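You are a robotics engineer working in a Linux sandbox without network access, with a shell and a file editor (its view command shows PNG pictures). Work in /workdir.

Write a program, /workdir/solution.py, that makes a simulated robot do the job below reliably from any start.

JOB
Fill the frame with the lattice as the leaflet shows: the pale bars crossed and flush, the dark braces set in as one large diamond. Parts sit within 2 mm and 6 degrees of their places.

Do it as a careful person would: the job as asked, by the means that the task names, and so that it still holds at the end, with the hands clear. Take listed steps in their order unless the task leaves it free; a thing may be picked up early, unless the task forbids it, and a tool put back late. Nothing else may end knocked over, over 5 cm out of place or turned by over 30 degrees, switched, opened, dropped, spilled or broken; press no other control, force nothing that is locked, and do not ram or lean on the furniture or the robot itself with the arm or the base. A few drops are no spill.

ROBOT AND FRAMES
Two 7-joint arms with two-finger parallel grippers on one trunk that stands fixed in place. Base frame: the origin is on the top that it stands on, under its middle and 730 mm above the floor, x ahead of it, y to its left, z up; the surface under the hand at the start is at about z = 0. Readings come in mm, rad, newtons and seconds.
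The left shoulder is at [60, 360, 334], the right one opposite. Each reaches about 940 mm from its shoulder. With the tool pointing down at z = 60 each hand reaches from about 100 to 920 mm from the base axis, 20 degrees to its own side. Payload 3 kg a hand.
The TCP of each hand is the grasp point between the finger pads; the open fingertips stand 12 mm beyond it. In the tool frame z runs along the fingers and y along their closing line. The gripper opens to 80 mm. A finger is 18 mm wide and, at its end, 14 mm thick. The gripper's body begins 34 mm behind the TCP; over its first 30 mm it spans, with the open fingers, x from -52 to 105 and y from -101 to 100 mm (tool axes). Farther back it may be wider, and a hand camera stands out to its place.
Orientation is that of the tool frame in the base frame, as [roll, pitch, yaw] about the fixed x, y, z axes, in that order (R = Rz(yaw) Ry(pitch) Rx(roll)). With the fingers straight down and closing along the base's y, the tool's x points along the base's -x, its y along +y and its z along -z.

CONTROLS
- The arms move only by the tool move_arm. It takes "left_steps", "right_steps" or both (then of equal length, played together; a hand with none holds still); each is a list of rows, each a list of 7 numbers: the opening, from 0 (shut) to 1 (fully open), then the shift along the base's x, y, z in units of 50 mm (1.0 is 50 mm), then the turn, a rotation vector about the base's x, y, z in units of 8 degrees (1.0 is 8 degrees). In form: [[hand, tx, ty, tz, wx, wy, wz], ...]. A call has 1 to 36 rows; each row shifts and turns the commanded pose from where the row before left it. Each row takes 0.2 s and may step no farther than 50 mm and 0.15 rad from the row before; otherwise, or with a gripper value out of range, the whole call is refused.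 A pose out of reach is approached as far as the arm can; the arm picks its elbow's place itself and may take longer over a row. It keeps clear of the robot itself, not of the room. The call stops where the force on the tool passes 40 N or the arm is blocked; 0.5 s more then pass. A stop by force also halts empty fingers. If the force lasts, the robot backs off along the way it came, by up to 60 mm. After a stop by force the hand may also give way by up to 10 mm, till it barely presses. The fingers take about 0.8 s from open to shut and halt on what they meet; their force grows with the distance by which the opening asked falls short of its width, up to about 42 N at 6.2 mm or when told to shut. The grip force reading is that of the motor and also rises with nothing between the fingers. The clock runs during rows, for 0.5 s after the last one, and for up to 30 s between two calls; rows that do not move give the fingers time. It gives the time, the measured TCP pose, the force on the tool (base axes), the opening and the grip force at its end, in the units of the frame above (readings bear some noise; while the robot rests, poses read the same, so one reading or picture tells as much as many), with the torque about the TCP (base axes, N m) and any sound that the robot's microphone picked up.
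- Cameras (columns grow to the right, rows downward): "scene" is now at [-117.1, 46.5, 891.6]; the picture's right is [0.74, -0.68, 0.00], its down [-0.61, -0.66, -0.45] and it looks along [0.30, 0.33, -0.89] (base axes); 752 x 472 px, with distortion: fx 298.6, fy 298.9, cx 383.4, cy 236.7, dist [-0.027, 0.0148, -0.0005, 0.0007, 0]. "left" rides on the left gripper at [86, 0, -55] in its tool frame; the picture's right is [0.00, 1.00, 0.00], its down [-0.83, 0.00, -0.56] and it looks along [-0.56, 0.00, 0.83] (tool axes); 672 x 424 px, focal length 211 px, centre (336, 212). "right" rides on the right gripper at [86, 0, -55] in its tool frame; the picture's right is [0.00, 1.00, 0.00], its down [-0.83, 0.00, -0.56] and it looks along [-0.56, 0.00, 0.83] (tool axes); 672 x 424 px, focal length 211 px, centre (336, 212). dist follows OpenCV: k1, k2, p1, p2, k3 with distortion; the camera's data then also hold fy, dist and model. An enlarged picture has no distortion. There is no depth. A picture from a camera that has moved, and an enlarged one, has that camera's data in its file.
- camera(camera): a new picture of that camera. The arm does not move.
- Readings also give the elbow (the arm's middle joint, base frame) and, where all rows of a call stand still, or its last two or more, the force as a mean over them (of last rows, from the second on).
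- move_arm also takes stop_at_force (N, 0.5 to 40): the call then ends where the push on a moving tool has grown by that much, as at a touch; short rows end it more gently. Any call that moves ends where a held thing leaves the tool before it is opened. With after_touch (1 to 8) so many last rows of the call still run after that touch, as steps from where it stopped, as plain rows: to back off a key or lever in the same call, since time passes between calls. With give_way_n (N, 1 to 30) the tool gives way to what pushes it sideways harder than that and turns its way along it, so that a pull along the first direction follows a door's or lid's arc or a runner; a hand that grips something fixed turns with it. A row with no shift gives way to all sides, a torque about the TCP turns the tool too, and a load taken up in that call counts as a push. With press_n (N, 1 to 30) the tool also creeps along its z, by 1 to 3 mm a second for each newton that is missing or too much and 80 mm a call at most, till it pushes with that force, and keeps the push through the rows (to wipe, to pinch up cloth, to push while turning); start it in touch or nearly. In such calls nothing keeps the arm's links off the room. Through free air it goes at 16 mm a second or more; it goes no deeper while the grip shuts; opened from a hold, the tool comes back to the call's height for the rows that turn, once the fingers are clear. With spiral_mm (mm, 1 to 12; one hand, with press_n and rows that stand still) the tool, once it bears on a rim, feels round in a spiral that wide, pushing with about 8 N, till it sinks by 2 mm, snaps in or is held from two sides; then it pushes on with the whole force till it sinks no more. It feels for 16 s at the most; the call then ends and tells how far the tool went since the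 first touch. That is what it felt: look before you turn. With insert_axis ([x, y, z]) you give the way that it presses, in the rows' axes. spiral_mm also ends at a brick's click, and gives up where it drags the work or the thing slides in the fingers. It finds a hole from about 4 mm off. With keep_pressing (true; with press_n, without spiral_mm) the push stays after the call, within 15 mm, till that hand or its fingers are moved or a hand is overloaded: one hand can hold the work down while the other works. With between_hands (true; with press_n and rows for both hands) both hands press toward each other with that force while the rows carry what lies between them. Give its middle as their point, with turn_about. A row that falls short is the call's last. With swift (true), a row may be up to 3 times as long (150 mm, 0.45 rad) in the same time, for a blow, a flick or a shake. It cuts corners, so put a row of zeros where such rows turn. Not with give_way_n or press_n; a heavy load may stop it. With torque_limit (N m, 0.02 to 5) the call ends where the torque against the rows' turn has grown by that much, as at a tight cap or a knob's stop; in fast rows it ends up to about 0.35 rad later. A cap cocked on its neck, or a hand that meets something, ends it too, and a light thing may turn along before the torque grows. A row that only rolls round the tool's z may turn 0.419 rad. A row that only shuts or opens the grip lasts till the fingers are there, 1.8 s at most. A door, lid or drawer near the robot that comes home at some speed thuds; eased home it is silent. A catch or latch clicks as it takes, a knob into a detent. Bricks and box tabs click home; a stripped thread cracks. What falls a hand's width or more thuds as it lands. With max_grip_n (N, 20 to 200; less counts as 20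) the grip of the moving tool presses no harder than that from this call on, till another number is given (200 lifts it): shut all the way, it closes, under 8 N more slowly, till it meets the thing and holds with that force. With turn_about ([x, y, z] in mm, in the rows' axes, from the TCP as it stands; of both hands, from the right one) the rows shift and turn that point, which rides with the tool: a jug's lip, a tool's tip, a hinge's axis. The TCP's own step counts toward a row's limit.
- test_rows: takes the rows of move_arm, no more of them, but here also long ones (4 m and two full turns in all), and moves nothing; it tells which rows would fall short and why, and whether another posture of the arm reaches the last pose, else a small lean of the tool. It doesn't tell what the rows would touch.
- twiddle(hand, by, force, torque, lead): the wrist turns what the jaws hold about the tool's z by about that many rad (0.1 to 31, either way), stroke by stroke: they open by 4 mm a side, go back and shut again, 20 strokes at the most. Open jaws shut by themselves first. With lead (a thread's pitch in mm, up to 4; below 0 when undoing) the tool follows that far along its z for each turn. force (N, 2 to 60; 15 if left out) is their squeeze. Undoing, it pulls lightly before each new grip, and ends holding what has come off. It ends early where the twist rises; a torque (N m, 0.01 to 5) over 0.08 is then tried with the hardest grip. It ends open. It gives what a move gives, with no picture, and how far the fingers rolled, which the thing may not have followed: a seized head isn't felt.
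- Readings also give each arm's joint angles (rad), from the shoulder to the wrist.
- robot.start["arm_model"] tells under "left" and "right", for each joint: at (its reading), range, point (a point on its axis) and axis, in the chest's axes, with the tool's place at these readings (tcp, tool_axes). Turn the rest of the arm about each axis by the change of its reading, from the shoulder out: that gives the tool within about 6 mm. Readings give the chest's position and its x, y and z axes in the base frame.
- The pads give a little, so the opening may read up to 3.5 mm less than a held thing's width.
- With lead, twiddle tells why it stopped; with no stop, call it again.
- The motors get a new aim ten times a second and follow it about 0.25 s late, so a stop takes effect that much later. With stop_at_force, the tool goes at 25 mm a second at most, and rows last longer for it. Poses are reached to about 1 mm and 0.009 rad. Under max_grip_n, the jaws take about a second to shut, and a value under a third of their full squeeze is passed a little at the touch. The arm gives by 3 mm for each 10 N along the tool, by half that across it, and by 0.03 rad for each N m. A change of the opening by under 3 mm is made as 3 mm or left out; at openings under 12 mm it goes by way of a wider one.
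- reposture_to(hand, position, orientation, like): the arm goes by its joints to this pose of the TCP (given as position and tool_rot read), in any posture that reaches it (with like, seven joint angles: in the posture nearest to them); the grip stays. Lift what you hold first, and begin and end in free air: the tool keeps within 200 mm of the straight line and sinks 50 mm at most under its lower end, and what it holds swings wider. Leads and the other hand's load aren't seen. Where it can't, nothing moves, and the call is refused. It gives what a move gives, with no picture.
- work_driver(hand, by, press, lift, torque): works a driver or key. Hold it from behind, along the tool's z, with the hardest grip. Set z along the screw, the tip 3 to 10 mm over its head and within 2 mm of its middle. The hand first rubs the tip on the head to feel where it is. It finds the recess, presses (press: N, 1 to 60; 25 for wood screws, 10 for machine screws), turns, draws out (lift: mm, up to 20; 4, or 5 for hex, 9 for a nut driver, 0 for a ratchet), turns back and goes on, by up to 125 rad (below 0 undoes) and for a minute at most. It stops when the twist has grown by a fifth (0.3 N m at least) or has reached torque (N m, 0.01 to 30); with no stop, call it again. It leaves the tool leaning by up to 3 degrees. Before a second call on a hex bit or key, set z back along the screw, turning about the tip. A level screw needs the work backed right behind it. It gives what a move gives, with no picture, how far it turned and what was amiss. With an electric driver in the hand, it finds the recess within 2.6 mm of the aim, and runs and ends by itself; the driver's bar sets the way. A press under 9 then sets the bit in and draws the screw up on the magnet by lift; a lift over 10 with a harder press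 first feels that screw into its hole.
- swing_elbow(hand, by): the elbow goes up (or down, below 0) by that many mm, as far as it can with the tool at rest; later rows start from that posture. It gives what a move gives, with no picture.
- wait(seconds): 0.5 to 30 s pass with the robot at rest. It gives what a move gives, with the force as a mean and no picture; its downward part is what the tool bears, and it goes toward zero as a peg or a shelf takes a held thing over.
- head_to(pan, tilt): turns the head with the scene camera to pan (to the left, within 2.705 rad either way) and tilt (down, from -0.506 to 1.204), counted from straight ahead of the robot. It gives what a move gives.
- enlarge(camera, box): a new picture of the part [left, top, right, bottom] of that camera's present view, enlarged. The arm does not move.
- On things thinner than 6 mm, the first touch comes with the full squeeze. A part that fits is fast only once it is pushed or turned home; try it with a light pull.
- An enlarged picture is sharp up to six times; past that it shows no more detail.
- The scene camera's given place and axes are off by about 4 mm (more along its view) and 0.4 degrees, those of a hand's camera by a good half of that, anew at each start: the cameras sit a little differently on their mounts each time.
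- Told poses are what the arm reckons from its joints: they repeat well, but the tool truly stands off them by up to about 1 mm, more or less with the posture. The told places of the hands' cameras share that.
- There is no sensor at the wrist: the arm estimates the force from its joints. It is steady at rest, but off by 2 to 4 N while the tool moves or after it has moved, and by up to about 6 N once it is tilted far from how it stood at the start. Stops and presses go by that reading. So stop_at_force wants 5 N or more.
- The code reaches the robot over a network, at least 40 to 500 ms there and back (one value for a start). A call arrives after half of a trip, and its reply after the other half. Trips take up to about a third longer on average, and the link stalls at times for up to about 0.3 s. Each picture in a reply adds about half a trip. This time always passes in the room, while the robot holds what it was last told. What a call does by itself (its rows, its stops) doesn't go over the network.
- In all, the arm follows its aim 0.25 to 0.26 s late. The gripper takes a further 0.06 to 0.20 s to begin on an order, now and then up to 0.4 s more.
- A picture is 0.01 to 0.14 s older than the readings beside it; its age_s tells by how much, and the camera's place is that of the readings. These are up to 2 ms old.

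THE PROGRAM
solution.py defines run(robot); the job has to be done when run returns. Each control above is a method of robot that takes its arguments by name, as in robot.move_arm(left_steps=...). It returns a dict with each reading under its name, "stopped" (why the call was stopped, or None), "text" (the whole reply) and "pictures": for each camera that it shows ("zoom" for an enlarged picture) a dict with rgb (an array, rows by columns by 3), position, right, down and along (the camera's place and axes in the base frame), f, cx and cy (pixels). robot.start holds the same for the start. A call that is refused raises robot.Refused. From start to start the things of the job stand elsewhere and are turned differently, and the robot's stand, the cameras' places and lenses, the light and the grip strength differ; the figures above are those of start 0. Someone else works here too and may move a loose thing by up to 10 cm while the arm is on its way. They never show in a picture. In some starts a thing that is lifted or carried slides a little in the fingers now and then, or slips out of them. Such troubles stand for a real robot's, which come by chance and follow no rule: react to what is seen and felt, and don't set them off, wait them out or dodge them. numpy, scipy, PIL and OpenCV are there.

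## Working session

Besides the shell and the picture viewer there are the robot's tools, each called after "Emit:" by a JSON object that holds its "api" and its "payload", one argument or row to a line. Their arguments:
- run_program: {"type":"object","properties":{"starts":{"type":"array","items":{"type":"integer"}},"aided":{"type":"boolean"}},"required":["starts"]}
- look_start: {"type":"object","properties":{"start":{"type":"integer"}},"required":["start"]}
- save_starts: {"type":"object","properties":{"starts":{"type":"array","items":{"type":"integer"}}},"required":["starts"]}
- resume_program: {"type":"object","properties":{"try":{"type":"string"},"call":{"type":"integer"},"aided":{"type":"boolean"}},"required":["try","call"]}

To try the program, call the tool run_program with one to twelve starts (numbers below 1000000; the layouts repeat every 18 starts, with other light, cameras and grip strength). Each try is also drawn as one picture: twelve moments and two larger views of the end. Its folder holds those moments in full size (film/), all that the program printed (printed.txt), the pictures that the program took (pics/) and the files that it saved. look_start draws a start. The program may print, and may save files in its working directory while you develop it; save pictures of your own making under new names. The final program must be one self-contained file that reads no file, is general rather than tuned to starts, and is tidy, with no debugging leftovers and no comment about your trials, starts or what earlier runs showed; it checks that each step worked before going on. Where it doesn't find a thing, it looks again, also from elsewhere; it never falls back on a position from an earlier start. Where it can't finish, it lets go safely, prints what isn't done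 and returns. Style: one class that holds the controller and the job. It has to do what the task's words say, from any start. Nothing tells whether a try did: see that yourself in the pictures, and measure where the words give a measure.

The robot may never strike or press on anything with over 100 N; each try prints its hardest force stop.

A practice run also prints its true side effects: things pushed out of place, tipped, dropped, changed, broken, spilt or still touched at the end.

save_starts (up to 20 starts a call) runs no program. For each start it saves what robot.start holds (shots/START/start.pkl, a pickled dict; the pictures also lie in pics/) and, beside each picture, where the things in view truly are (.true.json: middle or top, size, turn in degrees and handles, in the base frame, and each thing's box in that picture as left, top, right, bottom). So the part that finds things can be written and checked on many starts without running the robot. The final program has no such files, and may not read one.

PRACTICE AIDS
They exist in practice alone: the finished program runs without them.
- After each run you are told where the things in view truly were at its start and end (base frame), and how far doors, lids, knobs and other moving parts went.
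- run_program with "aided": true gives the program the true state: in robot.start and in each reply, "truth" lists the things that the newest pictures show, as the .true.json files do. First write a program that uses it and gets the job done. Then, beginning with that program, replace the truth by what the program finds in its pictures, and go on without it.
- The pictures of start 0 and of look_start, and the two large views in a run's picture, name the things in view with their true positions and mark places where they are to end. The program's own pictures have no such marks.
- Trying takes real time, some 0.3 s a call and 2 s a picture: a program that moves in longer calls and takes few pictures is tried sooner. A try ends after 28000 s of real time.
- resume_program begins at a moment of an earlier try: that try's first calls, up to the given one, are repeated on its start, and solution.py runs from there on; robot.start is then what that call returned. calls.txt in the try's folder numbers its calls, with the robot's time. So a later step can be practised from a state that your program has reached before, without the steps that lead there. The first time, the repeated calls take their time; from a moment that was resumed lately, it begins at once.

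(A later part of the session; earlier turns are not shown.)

```bash
cd /workdir; cat src/40_fit.py src/45_parts.py src/50_map.py
```

```text
    # ------------------------------------------------------------- model fitting

    def trace(self, view, field, pose, points, along, inside, reach):
        """Find a model's edges in a picture: where field rises towards their inner side, within reach pixels.

        Gives the model points that met an edge, the edges' normals and places, and their steepness.
        """
        at, ahead, within = (self.project(view, carry(pose, p)) for p in (points, points + along, points + inside))
        normal = (ahead - at)[:, ::-1] * [1, -1]
        normal *= (np.sign(np.sum(normal * (within - at), axis=1)) / (length(normal, axis=1) + 1e-9))[:, None]
        steps = np.arange(-reach - 2, reach + 2.1, 0.5)
        probes = np.float32(at[:, None] + steps[:, None] * normal[:, None])
        profile = ndimage.map_coordinates(field, probes.transpose(2, 0, 1)[::-1], order=1, cval=math.nan)
        slope = ndimage.gaussian_filter1d(profile, 1.6, axis=1, order=1, mode="nearest") * 2
        seen = np.isfinite(slope).all(axis=1)
        slope = np.nan_to_num(slope)
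        best = 4 + np.argmax((slope * (1 - 0.5 * (steps / (reach + 2)) ** 2))[:, 4:-4], axis=1)
        before, peak, after = (slope[np.arange(len(at)), best + k] for k in (-1, 0, 1))
        offset = steps[best] + np.clip(0.25 * (after - before) / np.maximum(2 * peak - before - after, 1e-6), -0.5, 0.5)
        place = np.sum(normal * at, axis=1) + offset
        return SimpleNamespace(view=view, points=points[seen], normal=normal[seen], place=place[seen], steep=peak[seen])

    @staticmethod
    def settle(state, spread, traces, in_camera, slack):
        """Adjust state, expected within spread of zero, till the model's edges lie on the traced ones.

        in_camera(state, view) is the model's pose in a camera. Also gives each edge point's miss in pixels.
        """
        def misses(trial):
            local = [carry(in_camera(trial, t.view), t.points) for t in traces]
            return np.concatenate([np.sum((t.view.centre + t.view.f * p[:, :2] / p[:, 2:]) * t.normal, axis=1) - t.place
                                   for t, p in zip(traces, local)])

        trust = np.concatenate([t.trust for t in traces])
        miss = misses(state)
        slope = np.array([misses(state + nudge) - miss for nudge in np.eye(len(state)) * 0.01]).T * 100
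        prior, step = np.diag(np.array(spread, float) ** -2), np.zeros(len(state))
        for width in slack * np.array([2.0, 1.0, 0.5, 0.3, 0.3]):
            weight = trust / (1 + ((miss + slope @ step) / width) ** 2) ** 2
            step = -np.linalg.solve(slope.T * weight @ slope + prior, slope.T @ (weight * miss) + prior @ state)
        return state + step, miss + slope @ step

    def floor_edges(self, view, frame):
        """Points on the outlines of the green floor that the view sees in each empty cell."""
        eye = (inverse(frame) @ self.eye(view))[:3, 3]
        points, along, inside = [], [], []
        for low, high in self.open_cells():
            thrown = [eye[:2] + (corner - eye[:2]) * (eye[2] - FLOOR_Z) / (eye[2] - TOP_Z + 0.4) for corner in (low, high)]
            seen = np.maximum(low, thrown[0]), np.minimum(high, thrown[1])
            if (seen[1] - seen[0]).min() < 8:
                continue
            for axis, side in itertools.product((0, 1), (0, 1)):
                edge = np.zeros((max(2, int((seen[1] - seen[0])[1 - axis] / 3)), 3))
                edge[:, 1 - axis] = np.linspace(seen[0][1 - axis] + 3, seen[1][1 - axis] - 3, len(edge))
                edge[:, axis], edge[:, 2] = seen[side][axis], FLOOR_Z
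                if seen[side][axis] == thrown[side][axis]:
                    edge = eye + (edge - eye) * (eye[2] - TOP_Z + 0.4) / (eye[2] - FLOOR_Z)
                points.append(edge)
                along.append(np.tile(np.eye(3)[1 - axis], (len(edge), 1)))
                inside.append(np.tile(np.eye(3)[axis] * (1 - 2 * side), (len(edge), 1)))
        return [np.concatenate(rows or [np.zeros((0, 3))]) for rows in (points, along, inside)]

    def open_cells(self):
        """The lower and upper corners of the cells between the bars that are in, without those that have a brace."""
        walls = [[-INNER - THICK / 2, INNER + THICK / 2] for _ in range(2)]
        for place in self.places:
            if place.done and place.kind == "bar":
                across = int(abs(place.pose[0, 0]) > 0.5)
                walls[across].append(place.pose[across, 3])
        braces = [place.pose[:2, 3] for place in self.places if place.done and place.kind == "brace"]
        for xs, ys in itertools.product(*(itertools.pairwise(sorted(wall)) for wall in walls)):
            low, high = np.array([xs[0], ys[0]]) + THICK / 2, np.array([xs[1], ys[1]]) - THICK / 2
            if not any((low < brace).all() and (brace < high).all() for brace in braces):
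                yield low, high

    def trace_floor(self, view, frame, reach):
        found = self.trace(view, -self.likeness(view, "held"), frame, *self.floor_edges(view, frame), reach)
        found.trust = np.clip(found.steep / 0.05 - 0.5, 0, 1)
        return found

    def fit_frame(self, view, frame, spread, reaches):
        """The frame's pose as this view has it; None where its floor is not there."""
        state = np.zeros(6)
        for reach in reaches:
            found = self.trace_floor(view, frame @ screw(state), reach)
            if found.trust.sum() < 20:
                return None
            state, miss = self.settle(state, spread, [found], lambda s, v: inverse(self.eye(v)) @ frame @ screw(s), reach)
        return frame @ screw(state) if np.sum(found.trust * (np.abs(miss) < 2.5)) > 0.35 * len(miss) else None

    def fit_mount(self, views):
        """Find how a hand's camera sits on its mount, from views of the frame with the wrist turned differently."""
        hand, frame, state = views[0].hand, self.frame, np.zeros(12)
        for reach in (20, 10, 5, 3):
            found = [self.trace_floor(view, frame @ screw(state[:6]), reach) for view in views]
            state, miss = self.settle(state, (8, 8, 0.05, 0.05, 0.05, 2, 2, 2, 5, 0.25, 0.25, 0.25), found,
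                                      lambda s, v: inverse(v.told @ screw(s[6:])) @ frame @ screw(s[:6]), reach)
            self.mount[hand] = screw(state[6:])
        self.frame = frame @ shift(*state[:2]) @ turn(z=state[5])
        return np.mean(np.abs(miss) < 2.0) > 0.6

    # -------------------------------------------------------------- finding parts

    def region(self, view, pose, corners, margin=0):
        """The pixels that a convex body with these corners covers."""
        mask = np.zeros(view.rgb.shape[:2], np.uint8)
        points = carry(pose, corners)
        if carry(inverse(self.eye(view)), points)[:, 2].min() > 5:
            hull = np.int32(cv2.convexHull(np.float32(self.project(view, points))).round())
            cv2.polylines(cv2.fillConvexPoly(mask, hull, 1), [hull], True, 1, 2 * margin + 1)
        return mask > 0

    def learn_tint(self, view):
        """Take the grey board, which is the bluest thing round the frame, as this camera's colour reference."""
        logs = np.log(cv2.GaussianBlur(view.rgb, (0, 0), 1.5))
        ring = [self.region(view, self.frame, grid((-130, 160), ys, [BOARD_Z])) for ys in ((-185, -130), (130, 170))]
        board = logs[ring[0] | ring[1]]
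        blue = board[:, 2] - board[:, 0]
        self.tint[view.hand] = np.median(board[blue >= np.percentile(blue, 40)], axis=0)

    def colours(self, view, blur=0.8):
        """Redness, blueness and brightness of a picture, as logarithms relative to the board's."""
        red, green, blue = cv2.split(np.log(cv2.GaussianBlur(view.rgb, (0, 0), blur)) - self.tint[view.hand])
        return red - green, blue - green, green

    def likeness(self, view, kind):
        """How much each pixel looks like a brace, like the lit face of a bar, or like a held part over the green floor."""
        if kind == "held":
            return cv2.GaussianBlur(view.rgb[..., 0] - view.rgb[..., 1], (0, 0), 0.8) * (2.5 / view.rgb[..., 1].mean())
        if kind not in view.likeness:
            red, blue, bright = self.colours(view)
            if kind == "brace":
                score = np.minimum(20 * (red + blue) + 8 * red - 3 * bright - 4.4, 25 * (red - 0.12))
            else:
                shade = np.minimum(cv2.resize(ndimage.median_filter(bright[::8, ::8], 17), bright.shape[::-1]) + 0.25, 0)
                score = np.minimum.reduce([20 * (bright - shade - 0.27), 80 * (0.175 - red), 60 * (red - 0.02)])
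            view.likeness[kind] = 0.5 + 0.5 * np.tanh(score / 2)
        return view.likeness[kind]

    @staticmethod
    def corners(kind):
        """A part's corners: its upper and lower edges are chamfered, and a brace is pointed at both ends."""
        rings = []
        for top, cut in ((TALL / 2 - CHAMFER, 0), (TALL / 2, CHAMFER)):
            half, side = LENGTH[kind] / 2 - cut, THICK / 2 - cut
            if kind == "brace":
                rings.append(grid((0.4 * cut - half, half - 0.4 * cut), [0], (-top, top)))
                half = LENGTH[kind] / 2 - THICK / 2
            rings.append(grid((-half, half), (-side, side), (-top, top)))
        return np.concatenate(rings)

    def outline(self, view, kind, pose, whole):
        """Points round a part as the view sees it, or round its upper face only, with their edges' directions."""
        corners = self.corners(kind)
        if not whole:
            up = 1 if self.lies_flat(pose) else 2
            corners = grid(*((-size, size) for size in corners.max(axis=0) - CHAMFER / 2))
            corners = corners[corners[:, up] * pose[2, up] > 0]
        hull = cv2.convexHull(np.float32(self.project(view, carry(pose, corners))), returnPoints=False)[:, 0]
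        points, along = [], []
        for start, end in zip(corners[hull], corners[np.roll(hull, 1)]):
            size = length(end - start)
            count = int(np.clip(size / 0.8, 1, max(6, size / 2.5)))
            points += [start + (end - start) * (k + 1) / (count + 1) for k in range(count)]
            along += [(end - start) / size] * count
        points = np.array(points)
        return points, np.array(along), (corners.mean(axis=0) - points) * 0.1

    def in_sight(self, view, points):
        """Which points no step of the ground hides from a view."""
        rays = self.eye(view)[:3, 3] - points
        probes = points + rays / length(rays, axis=1, keepdims=True) * np.array([3.0, 6.0, 9.0, 13.0])[:, None, None]
        return (self.heights(self.ground, probes) < probes[..., 2] + 0.5).all(axis=0)

    def fit_part(self, kind, pose, views, spread, reaches=(6, 3, 1.5, 1), fingers=None):
        """A part's pose refined in these views, and the share of its outline that they bear out.

        The reaches are in mm. Of a loose bar only the lit upper face stands out. A part that is held by a tool
        at the pose fingers is seen whole against the green floor, as far as it sticks out towards the camera.
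        """
        state, share, held = np.zeros(6), 0.0, fingers is not None
        for reach in reaches:
            now, found = pose @ screw(state), []
            for view in views:
                scale = view.f / max(carry(inverse(self.eye(view)), now[None, :3, 3])[0, 2], 40.0)
                edges = self.outline(view, kind, now, whole=held or kind == "brace")
                points = carry(now, edges[0])
                keep = carry(inverse(fingers), points)[:, 0] > PAD_HALF + 3 if held else self.in_sight(view, points)
                if keep.sum() < 9:
                    continue
                seen = self.trace(view, self.likeness(view, "held" if held else kind), now,
                                  *(rows[keep] for rows in edges), max(2, round(reach * scale)))
                seen.weight = np.where(np.abs(seen.points[:, 0]) > LENGTH[kind] / 2 - 2, 3.0, 1.0)
                seen.clear, seen.scale = np.clip(seen.steep / 0.06 - 0.5, 0, 1), np.full(len(seen.steep), scale)
                seen.trust = seen.clear * seen.weight * 25 / keep.sum()
                seen.clear *= 1.0 if held else keep.mean() ** 0.4
                found += [seen] * (len(seen.points) > 8)
            if not found:
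                return pose, 0.0
            clear, scale, weight = (np.concatenate([vars(seen)[name] for seen in found]) for name in ("clear", "scale", "weight"))
            state, miss = self.settle(state, spread, found, lambda s, v: inverse(self.eye(v)) @ pose @ screw(s),
                                      max(3.0, reach * scale.mean()))
            share = np.average(clear * np.exp(-(miss / (0.8 + 0.8 * scale)) ** 2), weights=weight if kind == "bar" else None)
        return pose @ screw(state), share

    def fit_lengthwise(self, kind, pose, slides, *how, **options):
        """The best of the fits that begin so far along the part; a far one has to be clearly better."""
        fits = [self.fit_part(kind, pose @ shift(slide), *how, **options) for slide in slides]
        return max(fits, key=lambda fit: fit[1] - 0.002 * length(fit[0][:3, 3] - pose[:3, 3]))

    @staticmethod
    def lies_flat(pose):
        return abs(pose[2, 1]) > abs(pose[2, 2])

    def resting(self, kind, line, flat):
        """The ways a part may rest along the pose line, on its edge or flat: leaning on what is there, or level."""
        foot = grid(np.linspace(-0.48, 0.48, 49) * LENGTH[kind], np.linspace(-7, 7, 7) if flat else (-0.1, 0.1), [0])
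        line = levelled(line)
        foot[:, 2] = self.heights(self.solid, carry(line, foot if flat else foot * [1, 0, 0]))
        faces = ConvexHull(np.r_[foot, [[0, 0, -10]]]).equations
        faces = faces[faces[:, 2] > 0.001]
        *normal, offset = faces[np.argmin(-faces[:, 3] / faces[:, 2] - 0.01 * faces[:, 2])]
        lean = turn(y=heading([normal[2], normal[0]])) @ turn(x=-math.degrees(math.asin(normal[1])))
        bases = [shift(z=-offset / normal[2]) @ lean] if normal[2] > 0.8 else []
        if np.ptp(foot[:, 2]) > 0:
            bases.append(shift(z=foot[:, 2].min()))
        return [line @ base @ shift(z=(THICK if flat else TALL) / 2) @ turn(x=90 * flat) for base in bases]

    def fit_resting(self, kind, guess, views, asides):
        """The resting pose near a guess that fits the views best, and its share, less a little for what is unlikely."""
        views = [view for view in views if self.region(view, guess, self.corners(kind)).any()]
        line = levelled(guess)
        fits = []
        for flat, aside in itertools.product((False, True), asides):
            for start in self.resting(kind, line @ shift(y=aside), flat):
                leans = self.seat(start)[2, 2] < 0.9999
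                height, roll, pitch = np.array([0.7, 2 if flat else 0.5, 100 / LENGTH[kind]]) * (1 if leans else 0.02)
                spread = (10, height, 6, roll, 8, pitch) if flat else (10, 6, height, roll, pitch, 8)
                pose, share = self.fit_part(kind, start, views, spread)
                on_rails = not flat and carry(start, self.corners(kind))[:, 2].max() > BOARD_Z + TALL + 3
                buried = self.sunk(self.ground, self.seat(pose), self.footprint(kind, flat) * [0.9, 0.1, 1]) > 7
                fits.append((pose, share - 0.03 * leans - 0.1 * on_rails - 0.1 * buried))
        return max(fits, key=lambda fit: fit[1], default=(guess, 0.0))

    def notches_up(self, pose, views):
        """The bar's pose with z towards its notched edge."""
        flat = self.lies_flat(pose)
        up = pose if flat or pose[2, 2] > 0 else pose @ turn(x=180)
        along = (np.array([-PITCH, 0, PITCH])[:, None] + [-9, -7, -1.2, 0, 1.2, 7, 9]).ravel()

        def dip(view, y, z):
            bright = self.sample(view, self.colours(view)[2], carry(up, grid(along, [y], [z]))).reshape(3, 7)
            return bright[:, [0, 1, 5, 6]].mean(axis=1) - bright[:, 2:5].mean(axis=1)

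        face = math.copysign(THICK / 2, up[2, 1])
        dips = np.concatenate([dip(view, face, 4.5) - dip(view, face, -4.5) if flat else dip(view, 0, TALL / 2) - 0.05
                               for view in views])
        dips = dips[np.isfinite(dips)]
        return pose if len(dips) == 0 else up if np.median(dips) > 0 else up @ turn(x=180)

    def telling(self, view, kind):
        """The pixels of a view that can tell of a loose part: not the leaflets, nor fittings or known parts like it."""
        tall = cv2.warpPerspective(self.foreign, self.homography(view, shift(*MAP_CORNER)), view.rgb.shape[1::-1])
        clear = cv2.dilate(tall, np.ones((7, 7), np.uint8)) == 0
        if kind == "bar":
            rim = self.region(view, self.frame, grid((-OUTER, OUTER), (-OUTER, OUTER), [TOP_Z]))
            for x0, x1, y0, y1, top in FITTINGS:
                clear &= rim | ~self.region(view, self.frame, grid((x0, x1), (y0, y1), (BOARD_Z, top)), 2)
        else:
            for side in range(0, 360, 90):
                clear &= ~self.region(view, self.frame @ turn(z=side), grid([OUTER], (-OUTER, OUTER), (RAIL_Z, TOP_Z)))
        known = [self.frame @ place.pose for place in self.places if place.done and place.kind == kind]
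        for pose in known + [part.pose for part in self.parts if part.kind == kind]:
            clear &= ~self.region(view, pose, self.corners(kind), 2)
        return clear

    def evidence(self, views, masks, kind, corner, size, scale):
        """A plan of the bench: how well all views agree on this kind's colour, at the height where they agree best."""
        images = [cv2.blur(np.float32(np.dstack([self.likeness(view, kind) * mask, mask])), (2, 2))
                  for view, mask in zip(views, masks)]
        best = np.zeros(size[::-1], np.float32)
        for height in (4, 9, 14, 20, 26, 34, 44):
            total = sum(self.plan_view(view, image, corner @ shift(z=height), size, scale)
                        for view, image in zip(views, images))
            best = np.maximum(best, total[..., 0] / np.maximum(total[..., 1], 1.5))
        return 0.6 * best + 0.4 * cv2.GaussianBlur(best, (0, 0), 2.0)

    @staticmethod
    def best_stripe(plan, stripe):
        """The middle, direction and fullness of the fullest stripe of this length in a plan."""
        side = int(math.hypot(*plan.shape)) + 2
        best = (0.0, None, None)
        for angle in np.arange(0, 180, 170 / stripe):
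            spin = cv2.getRotationMatrix2D((plan.shape[1] / 2, plan.shape[0] / 2), angle, 1)
            spin[:, 2] += (side - np.array(plan.shape[::-1])) / 2
            _, fullness, _, at = cv2.minMaxLoc(cv2.blur(cv2.warpAffine(plan, spin, (side, side)), (stripe, 1)))
            if fullness > best[0]:
                best = (fullness, cv2.invertAffineTransform(spin) @ [*at, 1], angle)
        return best

    def find_parts(self, views, kind, least):
        """Further loose parts of one kind, whose outline the views bear out to at least this share."""
        known = [part for part in self.parts if part.kind == kind]
        wanted = sum(place.kind == kind and not place.done for place in self.places) - len(known)
        corner, size, scale = self.frame @ shift(-280, -540), (270, 540), 2.0
        masks = [self.telling(view, kind) for view in views]
        untried, found = np.ones(size[::-1], np.float32), []
        for _ in range(16 if wanted > 0 else 0):
            plan = self.evidence(views, masks, kind, corner, size, scale) * untried
            fullness, at, angle = self.best_stripe(plan, int(LENGTH[kind] / scale))
            if fullness < 0.3:
                break
            guess = corner @ shift(*at * scale, 15) @ turn(z=angle)
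            pose, share = self.fit_resting(kind, guess, views, (0, -4, 4, -9, 9))
            if share < 0.85:
                again = self.fit_resting(kind, pose, views, (0, -1.5, 1.5, -4, 4))
                pose, share = max((pose, share), again, key=lambda fit: fit[1])
            if kind == "bar":
                pose, share = self.fit_lengthwise(kind, pose, np.arange(-27, 28, 9), views, (6, 0.3, 0.3, 0.1, 0.1, 0.1))
            self.note(kind, fullness, unscrew(guess), pose, share)
            new = not any(self.overlap(kind, pose, other.pose) for other in known + found)
            if new and share > least and share * fullness > 0.25:
                found.append(SimpleNamespace(kind=kind, score=share * fullness, tries=0,
                                             pose=self.notches_up(pose, views) if kind == "bar" else pose))
                for view, mask in zip(views, masks):
                    mask &= ~self.region(view, pose, self.corners(kind), 2)
            else:
                ends = carry(inverse(corner) @ guess, grid((-LENGTH[kind] / 2, LENGTH[kind] / 2), [0], [0]))[:, :2]
                cv2.line(untried, *np.int32(np.rint(ends / scale)).tolist(), 0, 4)
        return sorted(found, key=lambda part: -part.score)[:wanted]

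    @staticmethod
    def overlap(kind, pose, other):
        """Whether two poses are findings of one and the same part."""
        offset = inverse(pose) @ other
        return abs(offset[0, 3]) < LENGTH[kind] * 0.6 and length(offset[1:3, 3]) < 8 and abs(offset[0, 0]) > 0.95

    def find_leaflets(self, views):
        """For each line across the bench, how far beyond the frame's middle the table is surely bare."""
        corner, size = self.frame @ shift(BOARD[1] + 6, -700), (130, 1400)
        votes = np.zeros(size[::-1] + (2,), np.float32)
        for view in views:
            red, blue, _ = self.colours(view, 1.0)
            other = np.hypot(red - 0.22, blue + 0.28) > 0.1
            votes += self.plan_view(view, np.float32(np.dstack([other, np.ones_like(other)])), corner, size)
        taken = np.uint8(votes[..., 0] >= 0.5 * votes[..., 1])
        taken = cv2.morphologyEx(taken, cv2.MORPH_CLOSE, np.ones((5, 5), np.uint8))
        taken = cv2.morphologyEx(taken, cv2.MORPH_OPEN, np.ones((41, 25), np.uint8), borderValue=0)
        foot = np.where(taken.any(axis=1), taken.argmax(axis=1), size[0])
        self.leaflet_foot = BOARD[1] + 3 + ndimage.minimum_filter1d(ndimage.median_filter(foot, 61), 15)

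    def note(self, *values):
        pass

    # ------------------------------------------------------- what is in the way

    @staticmethod
    def heights(raster, points):
        cell = np.clip(np.rint(points[..., :2] - MAP_CORNER).astype(int), 0, np.array(MAP_SIZE) - 1)
        return raster[cell[..., 1], cell[..., 0]]

    @staticmethod
    def stamp(raster, points, top):
        """Raise a height map to top over the outline of these points."""
        hull = cv2.convexHull(np.int32(np.rint(points[:, :2] - MAP_CORNER)))
        x, y, width, height = cv2.boundingRect(hull)
        patch = raster[max(y, 0):y + height, max(x, 0):x + width]
        mask = cv2.fillConvexPoly(np.zeros(patch.shape, np.uint8), hull - [max(x, 0), max(y, 0)], 1)
        np.maximum(patch, mask * top, out=patch, casting="unsafe")

    def draw_ground(self):
        """Draw the height map of everything but the loose parts, at a pixel a millimetre."""
        y, x = np.mgrid[:MAP_SIZE[1], :MAP_SIZE[0]].astype(np.float32) + MAP_CORNER[::-1, None, None]
        into = inverse(self.frame)
        ahead, aside = (into[k, 0] * x + into[k, 1] * y + into[k, 3] for k in (0, 1))
        foot = self.leaflet_foot[np.clip(aside + 700, 0, len(self.leaflet_foot) - 1).astype(int)]
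        ground = np.where(ahead >= foot, np.minimum((ahead - foot) * LEAFLET_SLOPE + 3, LEAFLET_Z), 0)
        ground[np.abs(aside) > BENCH_HALF] = LEAFLET_Z
        ground[ahead > WALL] = WALL_Z
        for middle, radius, _, _ in self.posts:
            ground[np.hypot(x - middle[0], y - middle[1]) < radius] = POST_Z
        self.foreign = np.uint8(ground > 0)
        for x0, x1, y0, y1, top in [BOARD, *FITTINGS, (-OUTER, OUTER, -OUTER, OUTER, TOP_Z)]:
            ground[(ahead >= x0) & (ahead <= x1) & (aside >= y0) & (aside <= y1)] = top
        ground[np.maximum(np.abs(ahead), np.abs(aside)) < INNER] = FLOOR_Z
        self.ground = np.float32(ground)
        for place in self.places:
            if place.done:
                self.stamp(self.ground, carry(self.frame @ place.pose, self.corners(place.kind)), TOP_Z)
        self.draw_parts()

    def draw_parts(self):
        """Add the loose parts, with a tight margin for the fingers and a wide one for the rest of the hand."""
        self.solid = self.ground.copy()
        for part in self.parts:
            ends = np.linspace(-0.5, 0.5, 9 if abs(part.pose[2, 0]) > 0.03 else 2) * LENGTH[part.kind]
            for piece in itertools.pairwise(ends):
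                corners = self.corners(part.kind)
                corners = carry(part.pose, np.c_[np.clip(corners[:, 0], *piece), corners[:, 1:]])
                self.stamp(self.solid, corners, corners[:, 2].max())
        self.tight, self.wide = (cv2.dilate(self.solid, np.ones((size, size), np.uint8)) for size in (3, 9))
        self.stamp(self.wide, carry(self.frame, grid((-OUTER, OUTER), (-OUTER, OUTER), [0])), TOP_Z)
        for middle, _, room, _ in self.posts:
            cv2.circle(self.wide, np.int32(middle - MAP_CORNER).tolist(), room, POST_Z, cv2.FILLED)

    def take_off_map(self, part):
        self.parts = [other for other in self.parts if other is not part]
        self.draw_parts()

    @staticmethod
    def hand_shape():
        """Points on the shut fingers, and on the hand's body with its camera and the wrist."""
        finger = np.concatenate([grid(np.linspace(-PAD_HALF, PAD_HALF, 5), np.linspace(0.01, thick, 4), [z])
                                 for z, thick in ((TIP, 14), (4, 16.5), (-8, 20.5), (-22, 25))])
        body = [grid(xs, np.linspace(-101, 101, 18), [z])
                for xs, z in (((-15, -5, 5, 15), -34), ((-27, 27), -60), ((-31, 31), -100))]
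        body += [grid([x], (-14, 0, 14), [z]) for x, z in ((97, -49), (109, -70), (86, -56), (74, -63), (50, -70))]
        body += [grid((-52, -41, -30), np.linspace(-35, 35, 7), (-45, -83))]
        body += [carry(turn(z=angle), grid([55], [0], (-110, -160, -210, -260))) for angle in range(0, 360, 30)]
        return np.r_[finger, finger * [1, -1, 1]], np.concatenate(body)

    def fingers(self, gaps):
        return self.finger_points + np.sign(self.finger_points) * [0, 0.5, 0] * np.reshape(gaps, (-1, 1, 1))

    def sunk(self, raster, poses, points):
        """For each pose, how deep the deepest of its points lies in a height map."""
        points = carry(poses, points)
        return (self.heights(raster, points) - points[..., 2]).max(axis=-1)

    def footprint(self, kind, flat, margin=0.0):
        """Points over a part's underside, in axes that have z up however it lies."""
        half, side, below = LENGTH[kind] / 2, (TALL if flat else THICK) / 2, (THICK if flat else TALL) / 2
        return grid(*(np.linspace(-size, size, int(size / 2) + 2) for size in (half + margin / 2, side + margin)), [-below])

    def bulk(self, hand):
        """Points on a hand and on the part it holds, as low as that may come to hang should it sag in the fingers."""
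        points, held = np.r_[self.fingers(self.gap[hand])[0], self.body_points], self.held[hand]
        if held:
            under = self.footprint(held.kind, held.flat)
            under[:, 2] -= SAG * np.abs(under[:, 0] - inverse(held.seat)[0, 3])
            points = np.r_[points, carry(held.seat, under)]
        return points

    def stand_off(self, poses, bulk):
        """These poses, moved outward till the bulk is clear of the robot's shoulders and trunk."""
        poses = poses.copy()
        for middle, _, _, berth in self.posts * 3:
            lack = berth - length(carry(poses, bulk)[..., :2] - middle, axis=2).min(axis=1, keepdims=True)
            outward = poses[:, :2, 3] - middle
            poses[:, :2, 3] += np.maximum(lack, 0) * outward / length(outward, axis=1, keepdims=True)
        return poses
```

```bash
cd /workdir; cat src/55_survey.py src/60_plan.py
```

```text
    # -------------------------------------------------------------- looking round

    def look_from(self, place, turns, box=None):
        """A picture with a hand's camera at or near this place, by the arm and the turn of the tool that suit best."""
        ways = list(itertools.product(turns, (0, 45, 90)))
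        poses = np.array([shift(*place) @ shift(out) @ spin @ DOWN @ shift(*-CAMERA[:3, 3]) for spin, out in ways])
        options = [(strain + 0.3 * self.parked[hand] + 0.03 * k + ways[k][1] / 30, hand, poses[k])
                   for hand in HANDS for k, strain in enumerate(self.reach(hand, poses, self.gap[hand], 0.0)[1] / 2)]
        for cost, hand, pose in sorted(options, key=lambda option: option[0])[:4]:
            if cost < np.inf and self.travel(hand, pose):
                return self.photo(hand, box)
        return None

    def find_frame(self):
        """Look for the frame from high above, from one place after another."""
        for place in ((300, 100, 500), (330, 300, 450), (330, -150, 450), (360, 500, 450), (330, -400, 450)):
            view = self.look_from(place, [turn(y=15), turn(z=-45) @ turn(y=15), turn(z=45) @ turn(y=15)])
            frame = view and self.spot_frame(view)
            if frame is not None:
                self.frame, self.overview, self.parts = frame, view, []
                return self.draw_ground()
        raise Surprise("the frame is nowhere to be seen")

    def calibrate(self, hand):
        """Look at the frame with the wrist turned four ways, to learn the camera's seat and colours."""
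        bearing, radius = self.to_polar(hand, (self.frame @ DOWN)[None])[0, :2]
        for height in (200, 230):
            poses = [self.from_polar(hand, bearing, np.clip(radius, 350, 720), height, twist) for twist in (-120, -40, 40, 120)]
            views = [self.photo(hand, [126, 0, 546, 265]) for pose in poses if self.travel(hand, pose)]
            if len(views) > 2 and self.fit_mount(views):
                self.learn_tint(views[1])
                return
        raise Surprise(f"the {hand} camera does not make out the frame")

    def survey(self):
        """Look along the whole board, and closely where a part was in doubt, and find the loose parts.

        Each survey looks from other places than the last. The plainest parts are found first, as others may lie on them.
        """
        stagger, height = (1, -1)[self.surveys % 2], 260 + 25 * (self.surveys % 3)
        self.surveys += 1
        turns = [turn(z=yaw) @ turn(y=19) for yaw in (-90, 90)]
        spots = carry(self.frame, np.array([(27 - 30 * stagger * (-1) ** k, 120 * k - 420, height) for k in range(8)]))
        shots = [(spot, turns) for spot in spots]
        shots += [((min(x, 450) - 25, y + aside, 200), turns + [turn(y=19)]) for x, y in self.doubts[-2:] for aside in (-50, 50)]
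        shots.sort(key=lambda shot: shot[0][1], reverse=self.parked["right"])
        views = [view for view in (self.look_from(*shot, WIDE) for shot in shots) if view]
        self.check_frame([view for view in views if length(view.told[:2, 3] - self.frame[:2, 3]) < 120])
        self.find_leaflets(views + [self.overview])
        self.parts, self.doubts = [], []
        self.draw_ground()
        for least, kind in itertools.product((0.7, 0.45), LENGTH):
            self.parts += self.find_parts(views, kind, least)
            self.draw_parts()

    def misfits(self, view, frame, places):
        """For each of these filled places, how much floor shows in it or is hidden beside it; nan if out of view."""
        green = self.colours(view)[0] < -0.05
        bodies = [self.region(view, frame @ place.pose, self.corners(place.kind)) for place in places]
        floor, opening = (self.region(view, frame, grid((-INNER, INNER), (-INNER, INNER), [z])) for z in (FLOOR_Z, TOP_Z))
        bare = ndimage.binary_erosion(floor & opening & ~np.any(bodies, axis=0), iterations=2)
        for body in bodies:
            core, beside = ndimage.binary_erosion(body), ndimage.binary_dilation(body, iterations=9) & bare
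            in_view = core.any() and beside.any() and body[1:-1, 1:-1].sum() == body.sum()
            yield green[core].mean() + (~green)[beside].mean() if in_view else math.nan

    def check_frame(self, views):
        """Keep up with the frame, should it have slid, and put it back, should it have ridden up.

        A part that is in is doubted where it looks wrong in all views.
        """
        seen = []
        for view in views:
            guess = self.spot_frame(view)
            if guess is None or length(guess[:2, 3] - self.frame[:2, 3]) < 16:
                guess = self.frame
            frame = self.fit_frame(view, guess, (5, 5, 3, 1, 1, 2), (24, 12, 6, 3))
            seen += [(view, frame)] * (frame is not None)
        if not seen:
            self.overview = None
            raise Surprise("the frame is not where it was")
        off = np.median([unscrew(inverse(self.frame) @ frame) for _, frame in seen], axis=0)
        self.note("frame", off)
        if off[2] > RAISED and self.reseats < 8:
            self.reseats += 1
            self.reseat(self.frame @ screw(off))
            raise Surprise("the frame had ridden up on its cleats")
        if length(off * [1, 1, 0, 0, 0, 2]) > 2:
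            self.frame = levelled(self.frame @ screw(off))
        filled = [place for place in self.places if place.done]
        for place, *misfits in zip(filled, *(self.misfits(view, frame, filled) for view, frame in seen)):
            self.note("check", place.kind, np.fmin.reduce(misfits) > 0.12, misfits)
            place.doubted = np.fmin.reduce(misfits) > 0.3

    def inspect(self):
        """Look at the finished lattice from two sides."""
        turns = [turn(z=yaw) @ turn(y=19) for yaw in (-90, 90)]
        views = [self.look_from(spot, turns, WIDE) for spot in carry(self.frame, grid([0], (-30, 30), [240]))]
        self.check_frame([view for view in views if view])

    # ------------------------------------------------------------------ planning

    @staticmethod
    def seat(pose):
        """A part's pose turned about its length so that z is up, however it lies."""
        return max((pose @ turn(x=angle) for angle in (0, 90, 180, 270)), key=lambda turned: turned[2, 2])

    @staticmethod
    def grip_table(kind, flat):
        """All the ways to take a part from above, as tool poses in its seat's axes.

        With a skewed approach, the shutting fingers turn the part into the grip. A brace can also be taken by its ends,
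        but a flat one only by fingers that hardly lean, since its points lie just above the ground.
        """
        width, height = (TALL, THICK) if flat else (THICK, TALL)
        depth = THICK - 0.7 if flat else 12.0 if kind == "bar" else 7.0
        spots = (0, 23, 46, 69, 84) if kind == "bar" else (0, 13, 19)
        rows = []
        for pitch, flip, play in itertools.product((0, -10, 10, -18, 18, -25, 25, -35, 35, -45, 45), (0, 180), (13.0, 7.0)):
            lean = math.radians(pitch)
            tips = shift(z=height / 2 - depth + PAD_HALF * abs(math.sin(lean))) @ turn(z=flip) @ turn(y=pitch) @ DOWN
            tool, cost = tips @ shift(z=-TIP), (pitch / 25) ** 2 + (1.0 if play < 10 else 0.0)
            for spot, skew in itertools.product({*spots, *(-spot for spot in spots)}, (0, -25, 25, -45, 45)):
                twist = math.radians(abs(skew))
                gap = width / math.cos(twist) + 2 * (PAD_HALF + depth * abs(math.tan(lean))) * math.tan(twist) + play
                grip = shift(spot) @ tool
                off_centre = abs(spot) / LENGTH[kind]
                rows.append((shift(spot) @ turn(z=skew) @ tool, grip, gap, width, abs(skew),
                             cost + 16 * off_centre ** 2 + abs(skew) / 8))
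            for aside in (0.0, -4.0, 4.0) if kind == "brace" else ():
                lowest = PAD_HALF * np.clip(pitch / (10 if flat else 30), -1, 1) * math.cos(lean) * (-1 if flip else 1)
                grip = turn(z=90) @ shift(aside * (1 if flat or pitch == 0 else 0.5) - lowest) @ tool
                if not flat or abs(pitch) <= 10 and aside * lowest <= 0:
                    rows.append((grip, grip, LENGTH[kind] + play, LENGTH[kind], 0.0,
                                 cost + 2 + abs(aside) / 3 + flat * abs(pitch) / 2))
        names = ("approach", "grip", "gap", "width", "skew", "cost")
        table = SimpleNamespace(**{name: np.array(column) for name, column in zip(names, zip(*rows))})
        table.slack = 1.2 if flat else depth - 4.0
        return table

    def reach(self, hand, tools, gaps, slack):
        """Tool poses raised till the fingers clear all things, and their costs.

        The cost is infinite where that takes more than slack, where the body is in the way, or out of reach.
        """
        rise = np.maximum(self.sunk(self.tight, tools, self.fingers(gaps)) + 0.6, 0)
        tools = tools.copy()
        tools[:, 2, 3] += rise
        good = (rise <= slack) & (self.sunk(self.wide, tools, self.body_points) < -2)
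        for other, pose in self.refused:
            if other == hand:
                good &= apart(tools, pose) > 30
        cost = np.full(len(tools), np.inf)
        if good.any():
            radius = length(tools[good, :2, 3] - self.arms[hand].base, axis=1)
            hardest = tools[good]
            hardest[radius < EASY_RADIUS, 2, 3] += HOVER
            cost[good] = 2 * self.posture(hand, hardest)[1] + (radius / 600) ** 3
        return tools, cost, rise

    def insertions(self, hand, places, grips):
        """For each grip, the cheapest way to one of these places: its cost, the place, and the part's seat there."""
        kind = places[0].kind
        tips = carry(grips, np.array([[0, 0, TIP]]))[:, 0]
        upright = (np.abs(grips[:, 1, 1]) > 0.99) & (grips[:, 2, 2] < -0.87)
        near_end = LENGTH[kind] / 2 - tips[:, 0] * np.sign(grips[:, 0, 0])
        fit = upright & (np.abs(tips[:, 0]) < (75 if kind == "bar" else 8)) & (near_end < 85)
        ways = [(place, self.frame @ self.seat(place.pose) @ turn(z=yaw)) for place in places for yaw in (0, 180)]
        costs = np.full((len(ways), len(grips)), np.inf)
        for k, (place, seat) in enumerate(ways if fit.any() else []):
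            under = carry(seat, self.footprint(kind, False))
            if (self.heights(self.solid, under) <= self.heights(self.ground, under)).all():
                backs = np.array([seat @ shift(-np.sign(grip[0, 0]) * HELD_BACK[kind][0], 0, TALL) @ grip for grip in grips[fit]])
                cramped = self.reach(hand, backs, 0.0, 10.0)[1] == np.inf
                costs[k, fit] = self.reach(hand, seat @ grips[fit], 15.0, 1.0 if kind == "bar" else 10.0)[1]
                costs[k, fit] += 5 * cramped + place.tries
        return costs.min(axis=0), [ways[k] for k in costs.argmin(axis=0)]

    @staticmethod
    def taking_spots(kind, grips):
        """For grips on a flat part, where along it the other hand can take it over; nan where it can't."""
        away = -np.sign(grips[:, 0, 2])
        spots = carry(grips, np.array([[0, 0, TIP]]))[:, 0, 0] - away * (27 if kind == "brace" else 45)
        leaning = (np.abs(np.abs(grips[:, 0, 2]) - 0.42) < 0.08) & (np.abs(grips[:, 1, 1]) > 0.99)
        return np.where(leaning & (np.abs(spots) < LENGTH[kind] / 2 - 11), spots, math.nan)

    def onward(self, hand, places, flat):
        """For each grip of the table, the cost of what is still to do once a part is held so."""
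        table = self.grips[places[0].kind, flat]
        if flat:
            failures = sum(apart(table.grip, grip) < 60 for giver, grip in self.unpassed if giver == hand)
            return (np.isnan(self.taking_spots(places[0].kind, table.grip)) + failures / 3 + 1) * RELAY + HAND_OVER
        cost = np.full(len(table.cost), RELAY)
        square = table.skew == 0
        cost[square] = np.minimum(self.insertions(hand, places, table.grip[square])[0], RELAY)
        return cost

    @staticmethod
    def suits(part, place):
        """Whether a part, loose or held, can go to a place as it is or once it is stood up."""
        return part.kind == place.kind and (part.kind == "brace" or part.pose[2, 2] * place.pose[2, 2] > -0.7)

    def grasps(self, hand, part, rows=slice(None)):
        """Tool poses that take a part where it is with these rows of the grip table, their costs, and their rise.

        A grasp that has failed twice is not tried again.
        """
        flat = self.lies_flat(part.pose)
        table, seat = self.grips[part.kind, flat], self.seat(part.pose)
        tools, cost, rise = self.reach(hand, seat @ table.approach[rows], table.gap[rows], table.slack)
        turned = tools @ inverse(table.grip[rows])
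        swept = self.sunk(self.ground, turned, self.footprint(part.kind, flat)) + rise
        shut = self.sunk(self.ground, tools, self.fingers(table.width[rows] + 2))
        cost[(shut > 0) | (table.skew[rows] > 0) & (swept > 1.5)] = np.inf
        misses = sum(apart(tools, pose) < 10 for pose in self.missed)
        return tools, cost + table.cost[rows] + rise / 2 + np.where(misses < 2, 4 * misses, np.inf), rise

    def in_the_way(self, part):
        """Whether a part lies in or on the frame, or on top of another part."""
        line = carry(part.pose, grid(np.linspace(-0.5, 0.5, 60) * LENGTH[part.kind], [0], [0]))
        if np.abs(carry(inverse(self.frame), line)[:, :2]).max(axis=1).min() < INNER + 8:
            return True
        for other in self.parts:
            local = carry(inverse(self.seat(other.pose)), line)
            reach = np.array([LENGTH[other.kind], TALL if self.lies_flat(other.pose) else THICK]) / 2
            if ((np.abs(local[:, :2]) < reach).all(axis=1) & (local[:, 2] > 3)).any():
                return True
        return False

    def plan(self, parts, places):
        """The cheapest grasp of one of these parts, with a view to these places; None if there is none."""
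        plans = []
        for hand, flat in itertools.product(HANDS, {self.lies_flat(part.pose) for part in parts}):
            onward = self.onward(hand, places, flat)
            for part in parts:
                if self.lies_flat(part.pose) == flat:
                    _, cost, rise = self.grasps(hand, part)
                    cost += np.where(rise > 3, np.maximum(onward, RELAY), onward)
                    row = int(np.argmin(cost))
                    plans.append(SimpleNamespace(cost=cost[row] + 10 * part.tries, hand=hand, part=part, row=row))
        return min((plan for plan in plans if plan.cost < np.inf), key=lambda plan: plan.cost, default=None)

    def free_seats(self, kind, flat):
        """Seats on bare, level board or table, with room round them for the fingers."""
        spots = carry(self.frame, grid(np.arange(-200, 150, 25), np.arange(-500, 501, 25), [0]))
        spots = spots[np.abs(carry(inverse(self.frame), spots)[:, :2]).max(axis=1) > OUTER]
        spots[:, 2] = self.heights(self.ground, spots)
        spots = spots[(spots[:, 2] <= BOARD_Z) & (self.heights(self.wide, spots) == spots[:, 2])]
        seats = np.tile([turn(z=yaw) for yaw in range(0, 360, 30)], (len(spots), 1, 1))
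        seats[:, :3, 3] = np.repeat(spots, 12, axis=0) + [0, 0, (THICK if flat else TALL) / 2]
        under = carry(seats, self.footprint(kind, flat, 8.0))
        level = (self.heights(self.wide, under) < under[..., 2] + 0.1) & (self.heights(self.ground, under) > under[..., 2] - 0.1)
        return seats[level.all(axis=1)]

    def prospects(self, seats, places, flat, count):
        """For each seat, the cost of taking a part from there to one of the places, by the best so many grips."""
        table, best = self.grips[places[0].kind, flat], np.full(len(seats), 1000.0)
        for hand in HANDS:
            ahead = self.onward(hand, places, flat) + table.cost
            ahead[(table.skew > 0) | (table.gap < table.width + 10)] = np.inf
            for row in np.argsort(ahead)[:count]:
                best = np.minimum(best, self.reach(hand, seats @ table.approach[row], table.gap[row], 1.2)[1] + ahead[row])
        return best

    def resting_place(self, hand, places):
        """The tool pose that sets the held part down where it is best taken on from; None if there is none."""
        held = self.held[hand]
        seats = self.free_seats(held.kind, held.flat)
        tools, cost, rise = self.reach(hand, seats @ inverse(held.seat), held.width + 12, 10.0)
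        cost += length(seats[:, :2, 3] - self.aim[hand][:2, 3], axis=1) / 200 + 10 * rise
        good = np.flatnonzero(cost < np.inf)
        if len(good) == 0:
            return None
        good = good[::1 + len(good) // 500]
        return tools[good[np.argmin(cost[good] + self.prospects(seats[good], places, held.flat, 4))]]

    def meeting(self, giver, place, spot):
        """Tool poses that pass on the flat part in hand at this spot along it, so that it ends standing as place needs."""
        held, taker = self.held[giver], HANDS[giver == "left"]
        grip = inverse(held.seat)
        away = -np.sign(grip[0, 2])
        rolls = [roll for roll in (90, -90) if held.kind == "brace" or (turn(x=-roll) @ held.pose)[2, 2] * place.pose[2, 2] > 0]
        options = []
        for roll, yaw, tilt, x, y in itertools.product(rolls, range(0, 360, 20), (35, 45, 55), (300, 360, 420), (-150, -75, 0, 75, 150)):
            seat = shift(x, y, 110) @ turn(z=yaw) @ turn(x=-math.copysign(tilt, roll))
            taken = turn(x=roll) @ shift(spot, 0, 0.5) @ turn(z=90 + 90 * away) @ turn(y=25) @ DOWN @ shift(z=-TIP)
            options.append((seat @ grip, seat @ taken, roll))
        gives, takes, rolls = (np.array(column) for column in zip(*options))
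        facing = (takes - gives)[:, 1, 2] * np.sign(self.arms[giver].base[1])
        over_frame = np.abs(carry(inverse(self.frame), gives[:, :3, 3])[:, :2]).max(axis=1) < OUTER + 40
        cost = self.reach(giver, gives, 30.0, 0.0)[1] + self.reach(taker, takes, 24.0, 0.0)[1] - 2 * facing + 3 * over_frame
        best = np.argmin(np.where(facing > 0.5, cost, np.inf))
        return (gives[best], takes[best], rolls[best]) if cost[best] < np.inf and facing[best] > 0.5 else None

    @staticmethod
    def touches(pose, spots=((0, 0, 0),), yaws=range(0, 360, 15), inset=0.0):
        """Tool poses that set the shut fingertips on these spots of a pose, turned and leaning in all ways, and their costs.

        The first spots are the best. A leaning fingertip has its lowest edge on the spot, or by inset beyond it.
        """
        ways = grid(yaws, (0, -10, 10, -18, 18, -30, 30, -42, 42))
        tools = np.array([turn(z=yaw) @ shift(inset * np.sign(pitch)) @ turn(y=pitch) @ DOWN
                          @ shift(PAD_HALF * np.sign(pitch), 0, -TIP) for yaw, pitch in ways])
        return (np.concatenate([pose @ shift(*spot) @ tools for spot in spots]),
                np.concatenate([(ways[:, 1] / 18) ** 2 + rank / 5 for rank in range(len(spots))]))

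    def behind(self, seat, foot, way):
        """Tool poses with the shut fingertips just off the ground behind a part, square to its way, and their costs."""
        line = shift(*seat[:3, 3]) @ turn(z=heading(way))
        under = carry(inverse(line) @ seat, foot)
        spot = line @ shift(under[np.abs(under[:, 1]) < 16, 0].min() - 19, 0, under[:, 2].min() + 1.3)
        poses, cost = self.touches(spot, grid([0], (0, -4, 4), [0]), range(0, 360, 90), 4.0)
        return poses, np.where(poses[:, :3, 2] @ line[:3, 0] < 0.2, cost, np.inf)

    def slides(self, part, places):
        """Ways to slide a part to where a grip can take it, best first: hand, first pose, shift, and whether it pushes.

        A push from behind is surer than a rub on top, and both better than what has left the part where it was.
        Where no single slide is enough, the part goes towards the middle of the bench. It must be off the map.
        """
        kind, flat, seat = part.kind, self.lies_flat(part.pose), self.seat(part.pose)
        ways = np.array([far * (self.frame @ turn(z=angle))[:3, 0]
                         for far, angle in grid((12, 25, 45, 75, 115, 165, 225), np.arange(0, 360, 11.25))])
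        paths = np.array([[shift(*way * share) @ seat for share in np.linspace(0.1, 1, 10)] for way in ways])
        slim = self.footprint(kind, flat, -2.0)
        free = self.sunk(self.tight, paths, slim).max(axis=1) < max(self.sunk(self.tight, seat, slim), 0) + 1.5
        if not free.any():
            return
        ways = ways[free]
        ends = paths[free][:, [7, 9]] @ np.array([shift(y=off) @ turn(z=off * 90 / LENGTH[kind]) for off in (-2.5, 2.5)])
        costs = np.minimum(self.prospects(np.concatenate(ends), places, flat, 130), 150).reshape(-1, 2).mean(axis=1)
        costs += length(ways, axis=1) / 20 + (costs == 150) * length(ends[:, 1, :2, 3] - [300, 0], axis=1) / 5
        spots = grid(np.array([0, -0.2, 0.2, -0.38, 0.38]) * LENGTH[kind], (0, -4, 4), [(THICK if flat else TALL) / 2])
        on_top = self.touches(seat, spots)
        in_vain = [(way, pushing) for where, way, pushing in self.slid if length(where - seat[:3, 3]) < 8]
        options = [(cost + 30 * (not pushing) + 40 * sum(how == pushing and abs(wrap(heading(old) - heading(way))) < 30
                                                         for old, how in in_vain), way, pushing)
                   for cost, way in zip(costs, ways) for pushing in (True, False)]
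        for _, way, pushing in sorted(options, key=lambda option: option[0])[:120]:
            starts, cost = self.behind(seat, self.footprint(kind, flat), way) if pushing else on_top
            way = way * (1 + (5 if pushing else 10) / length(way))
            for share in np.linspace(0, 1, 8 if pushing else 2):
                cost = cost + np.array([self.reach(hand, shift(*way * share) @ starts, 0.0, 0.7)[1] for hand in HANDS]) / 4
            arm, row = np.unravel_index(np.argmin(cost), cost.shape)
            if cost[arm, row] < np.inf:
                yield HANDS[arm], starts[row], shift(*way), pushing
```

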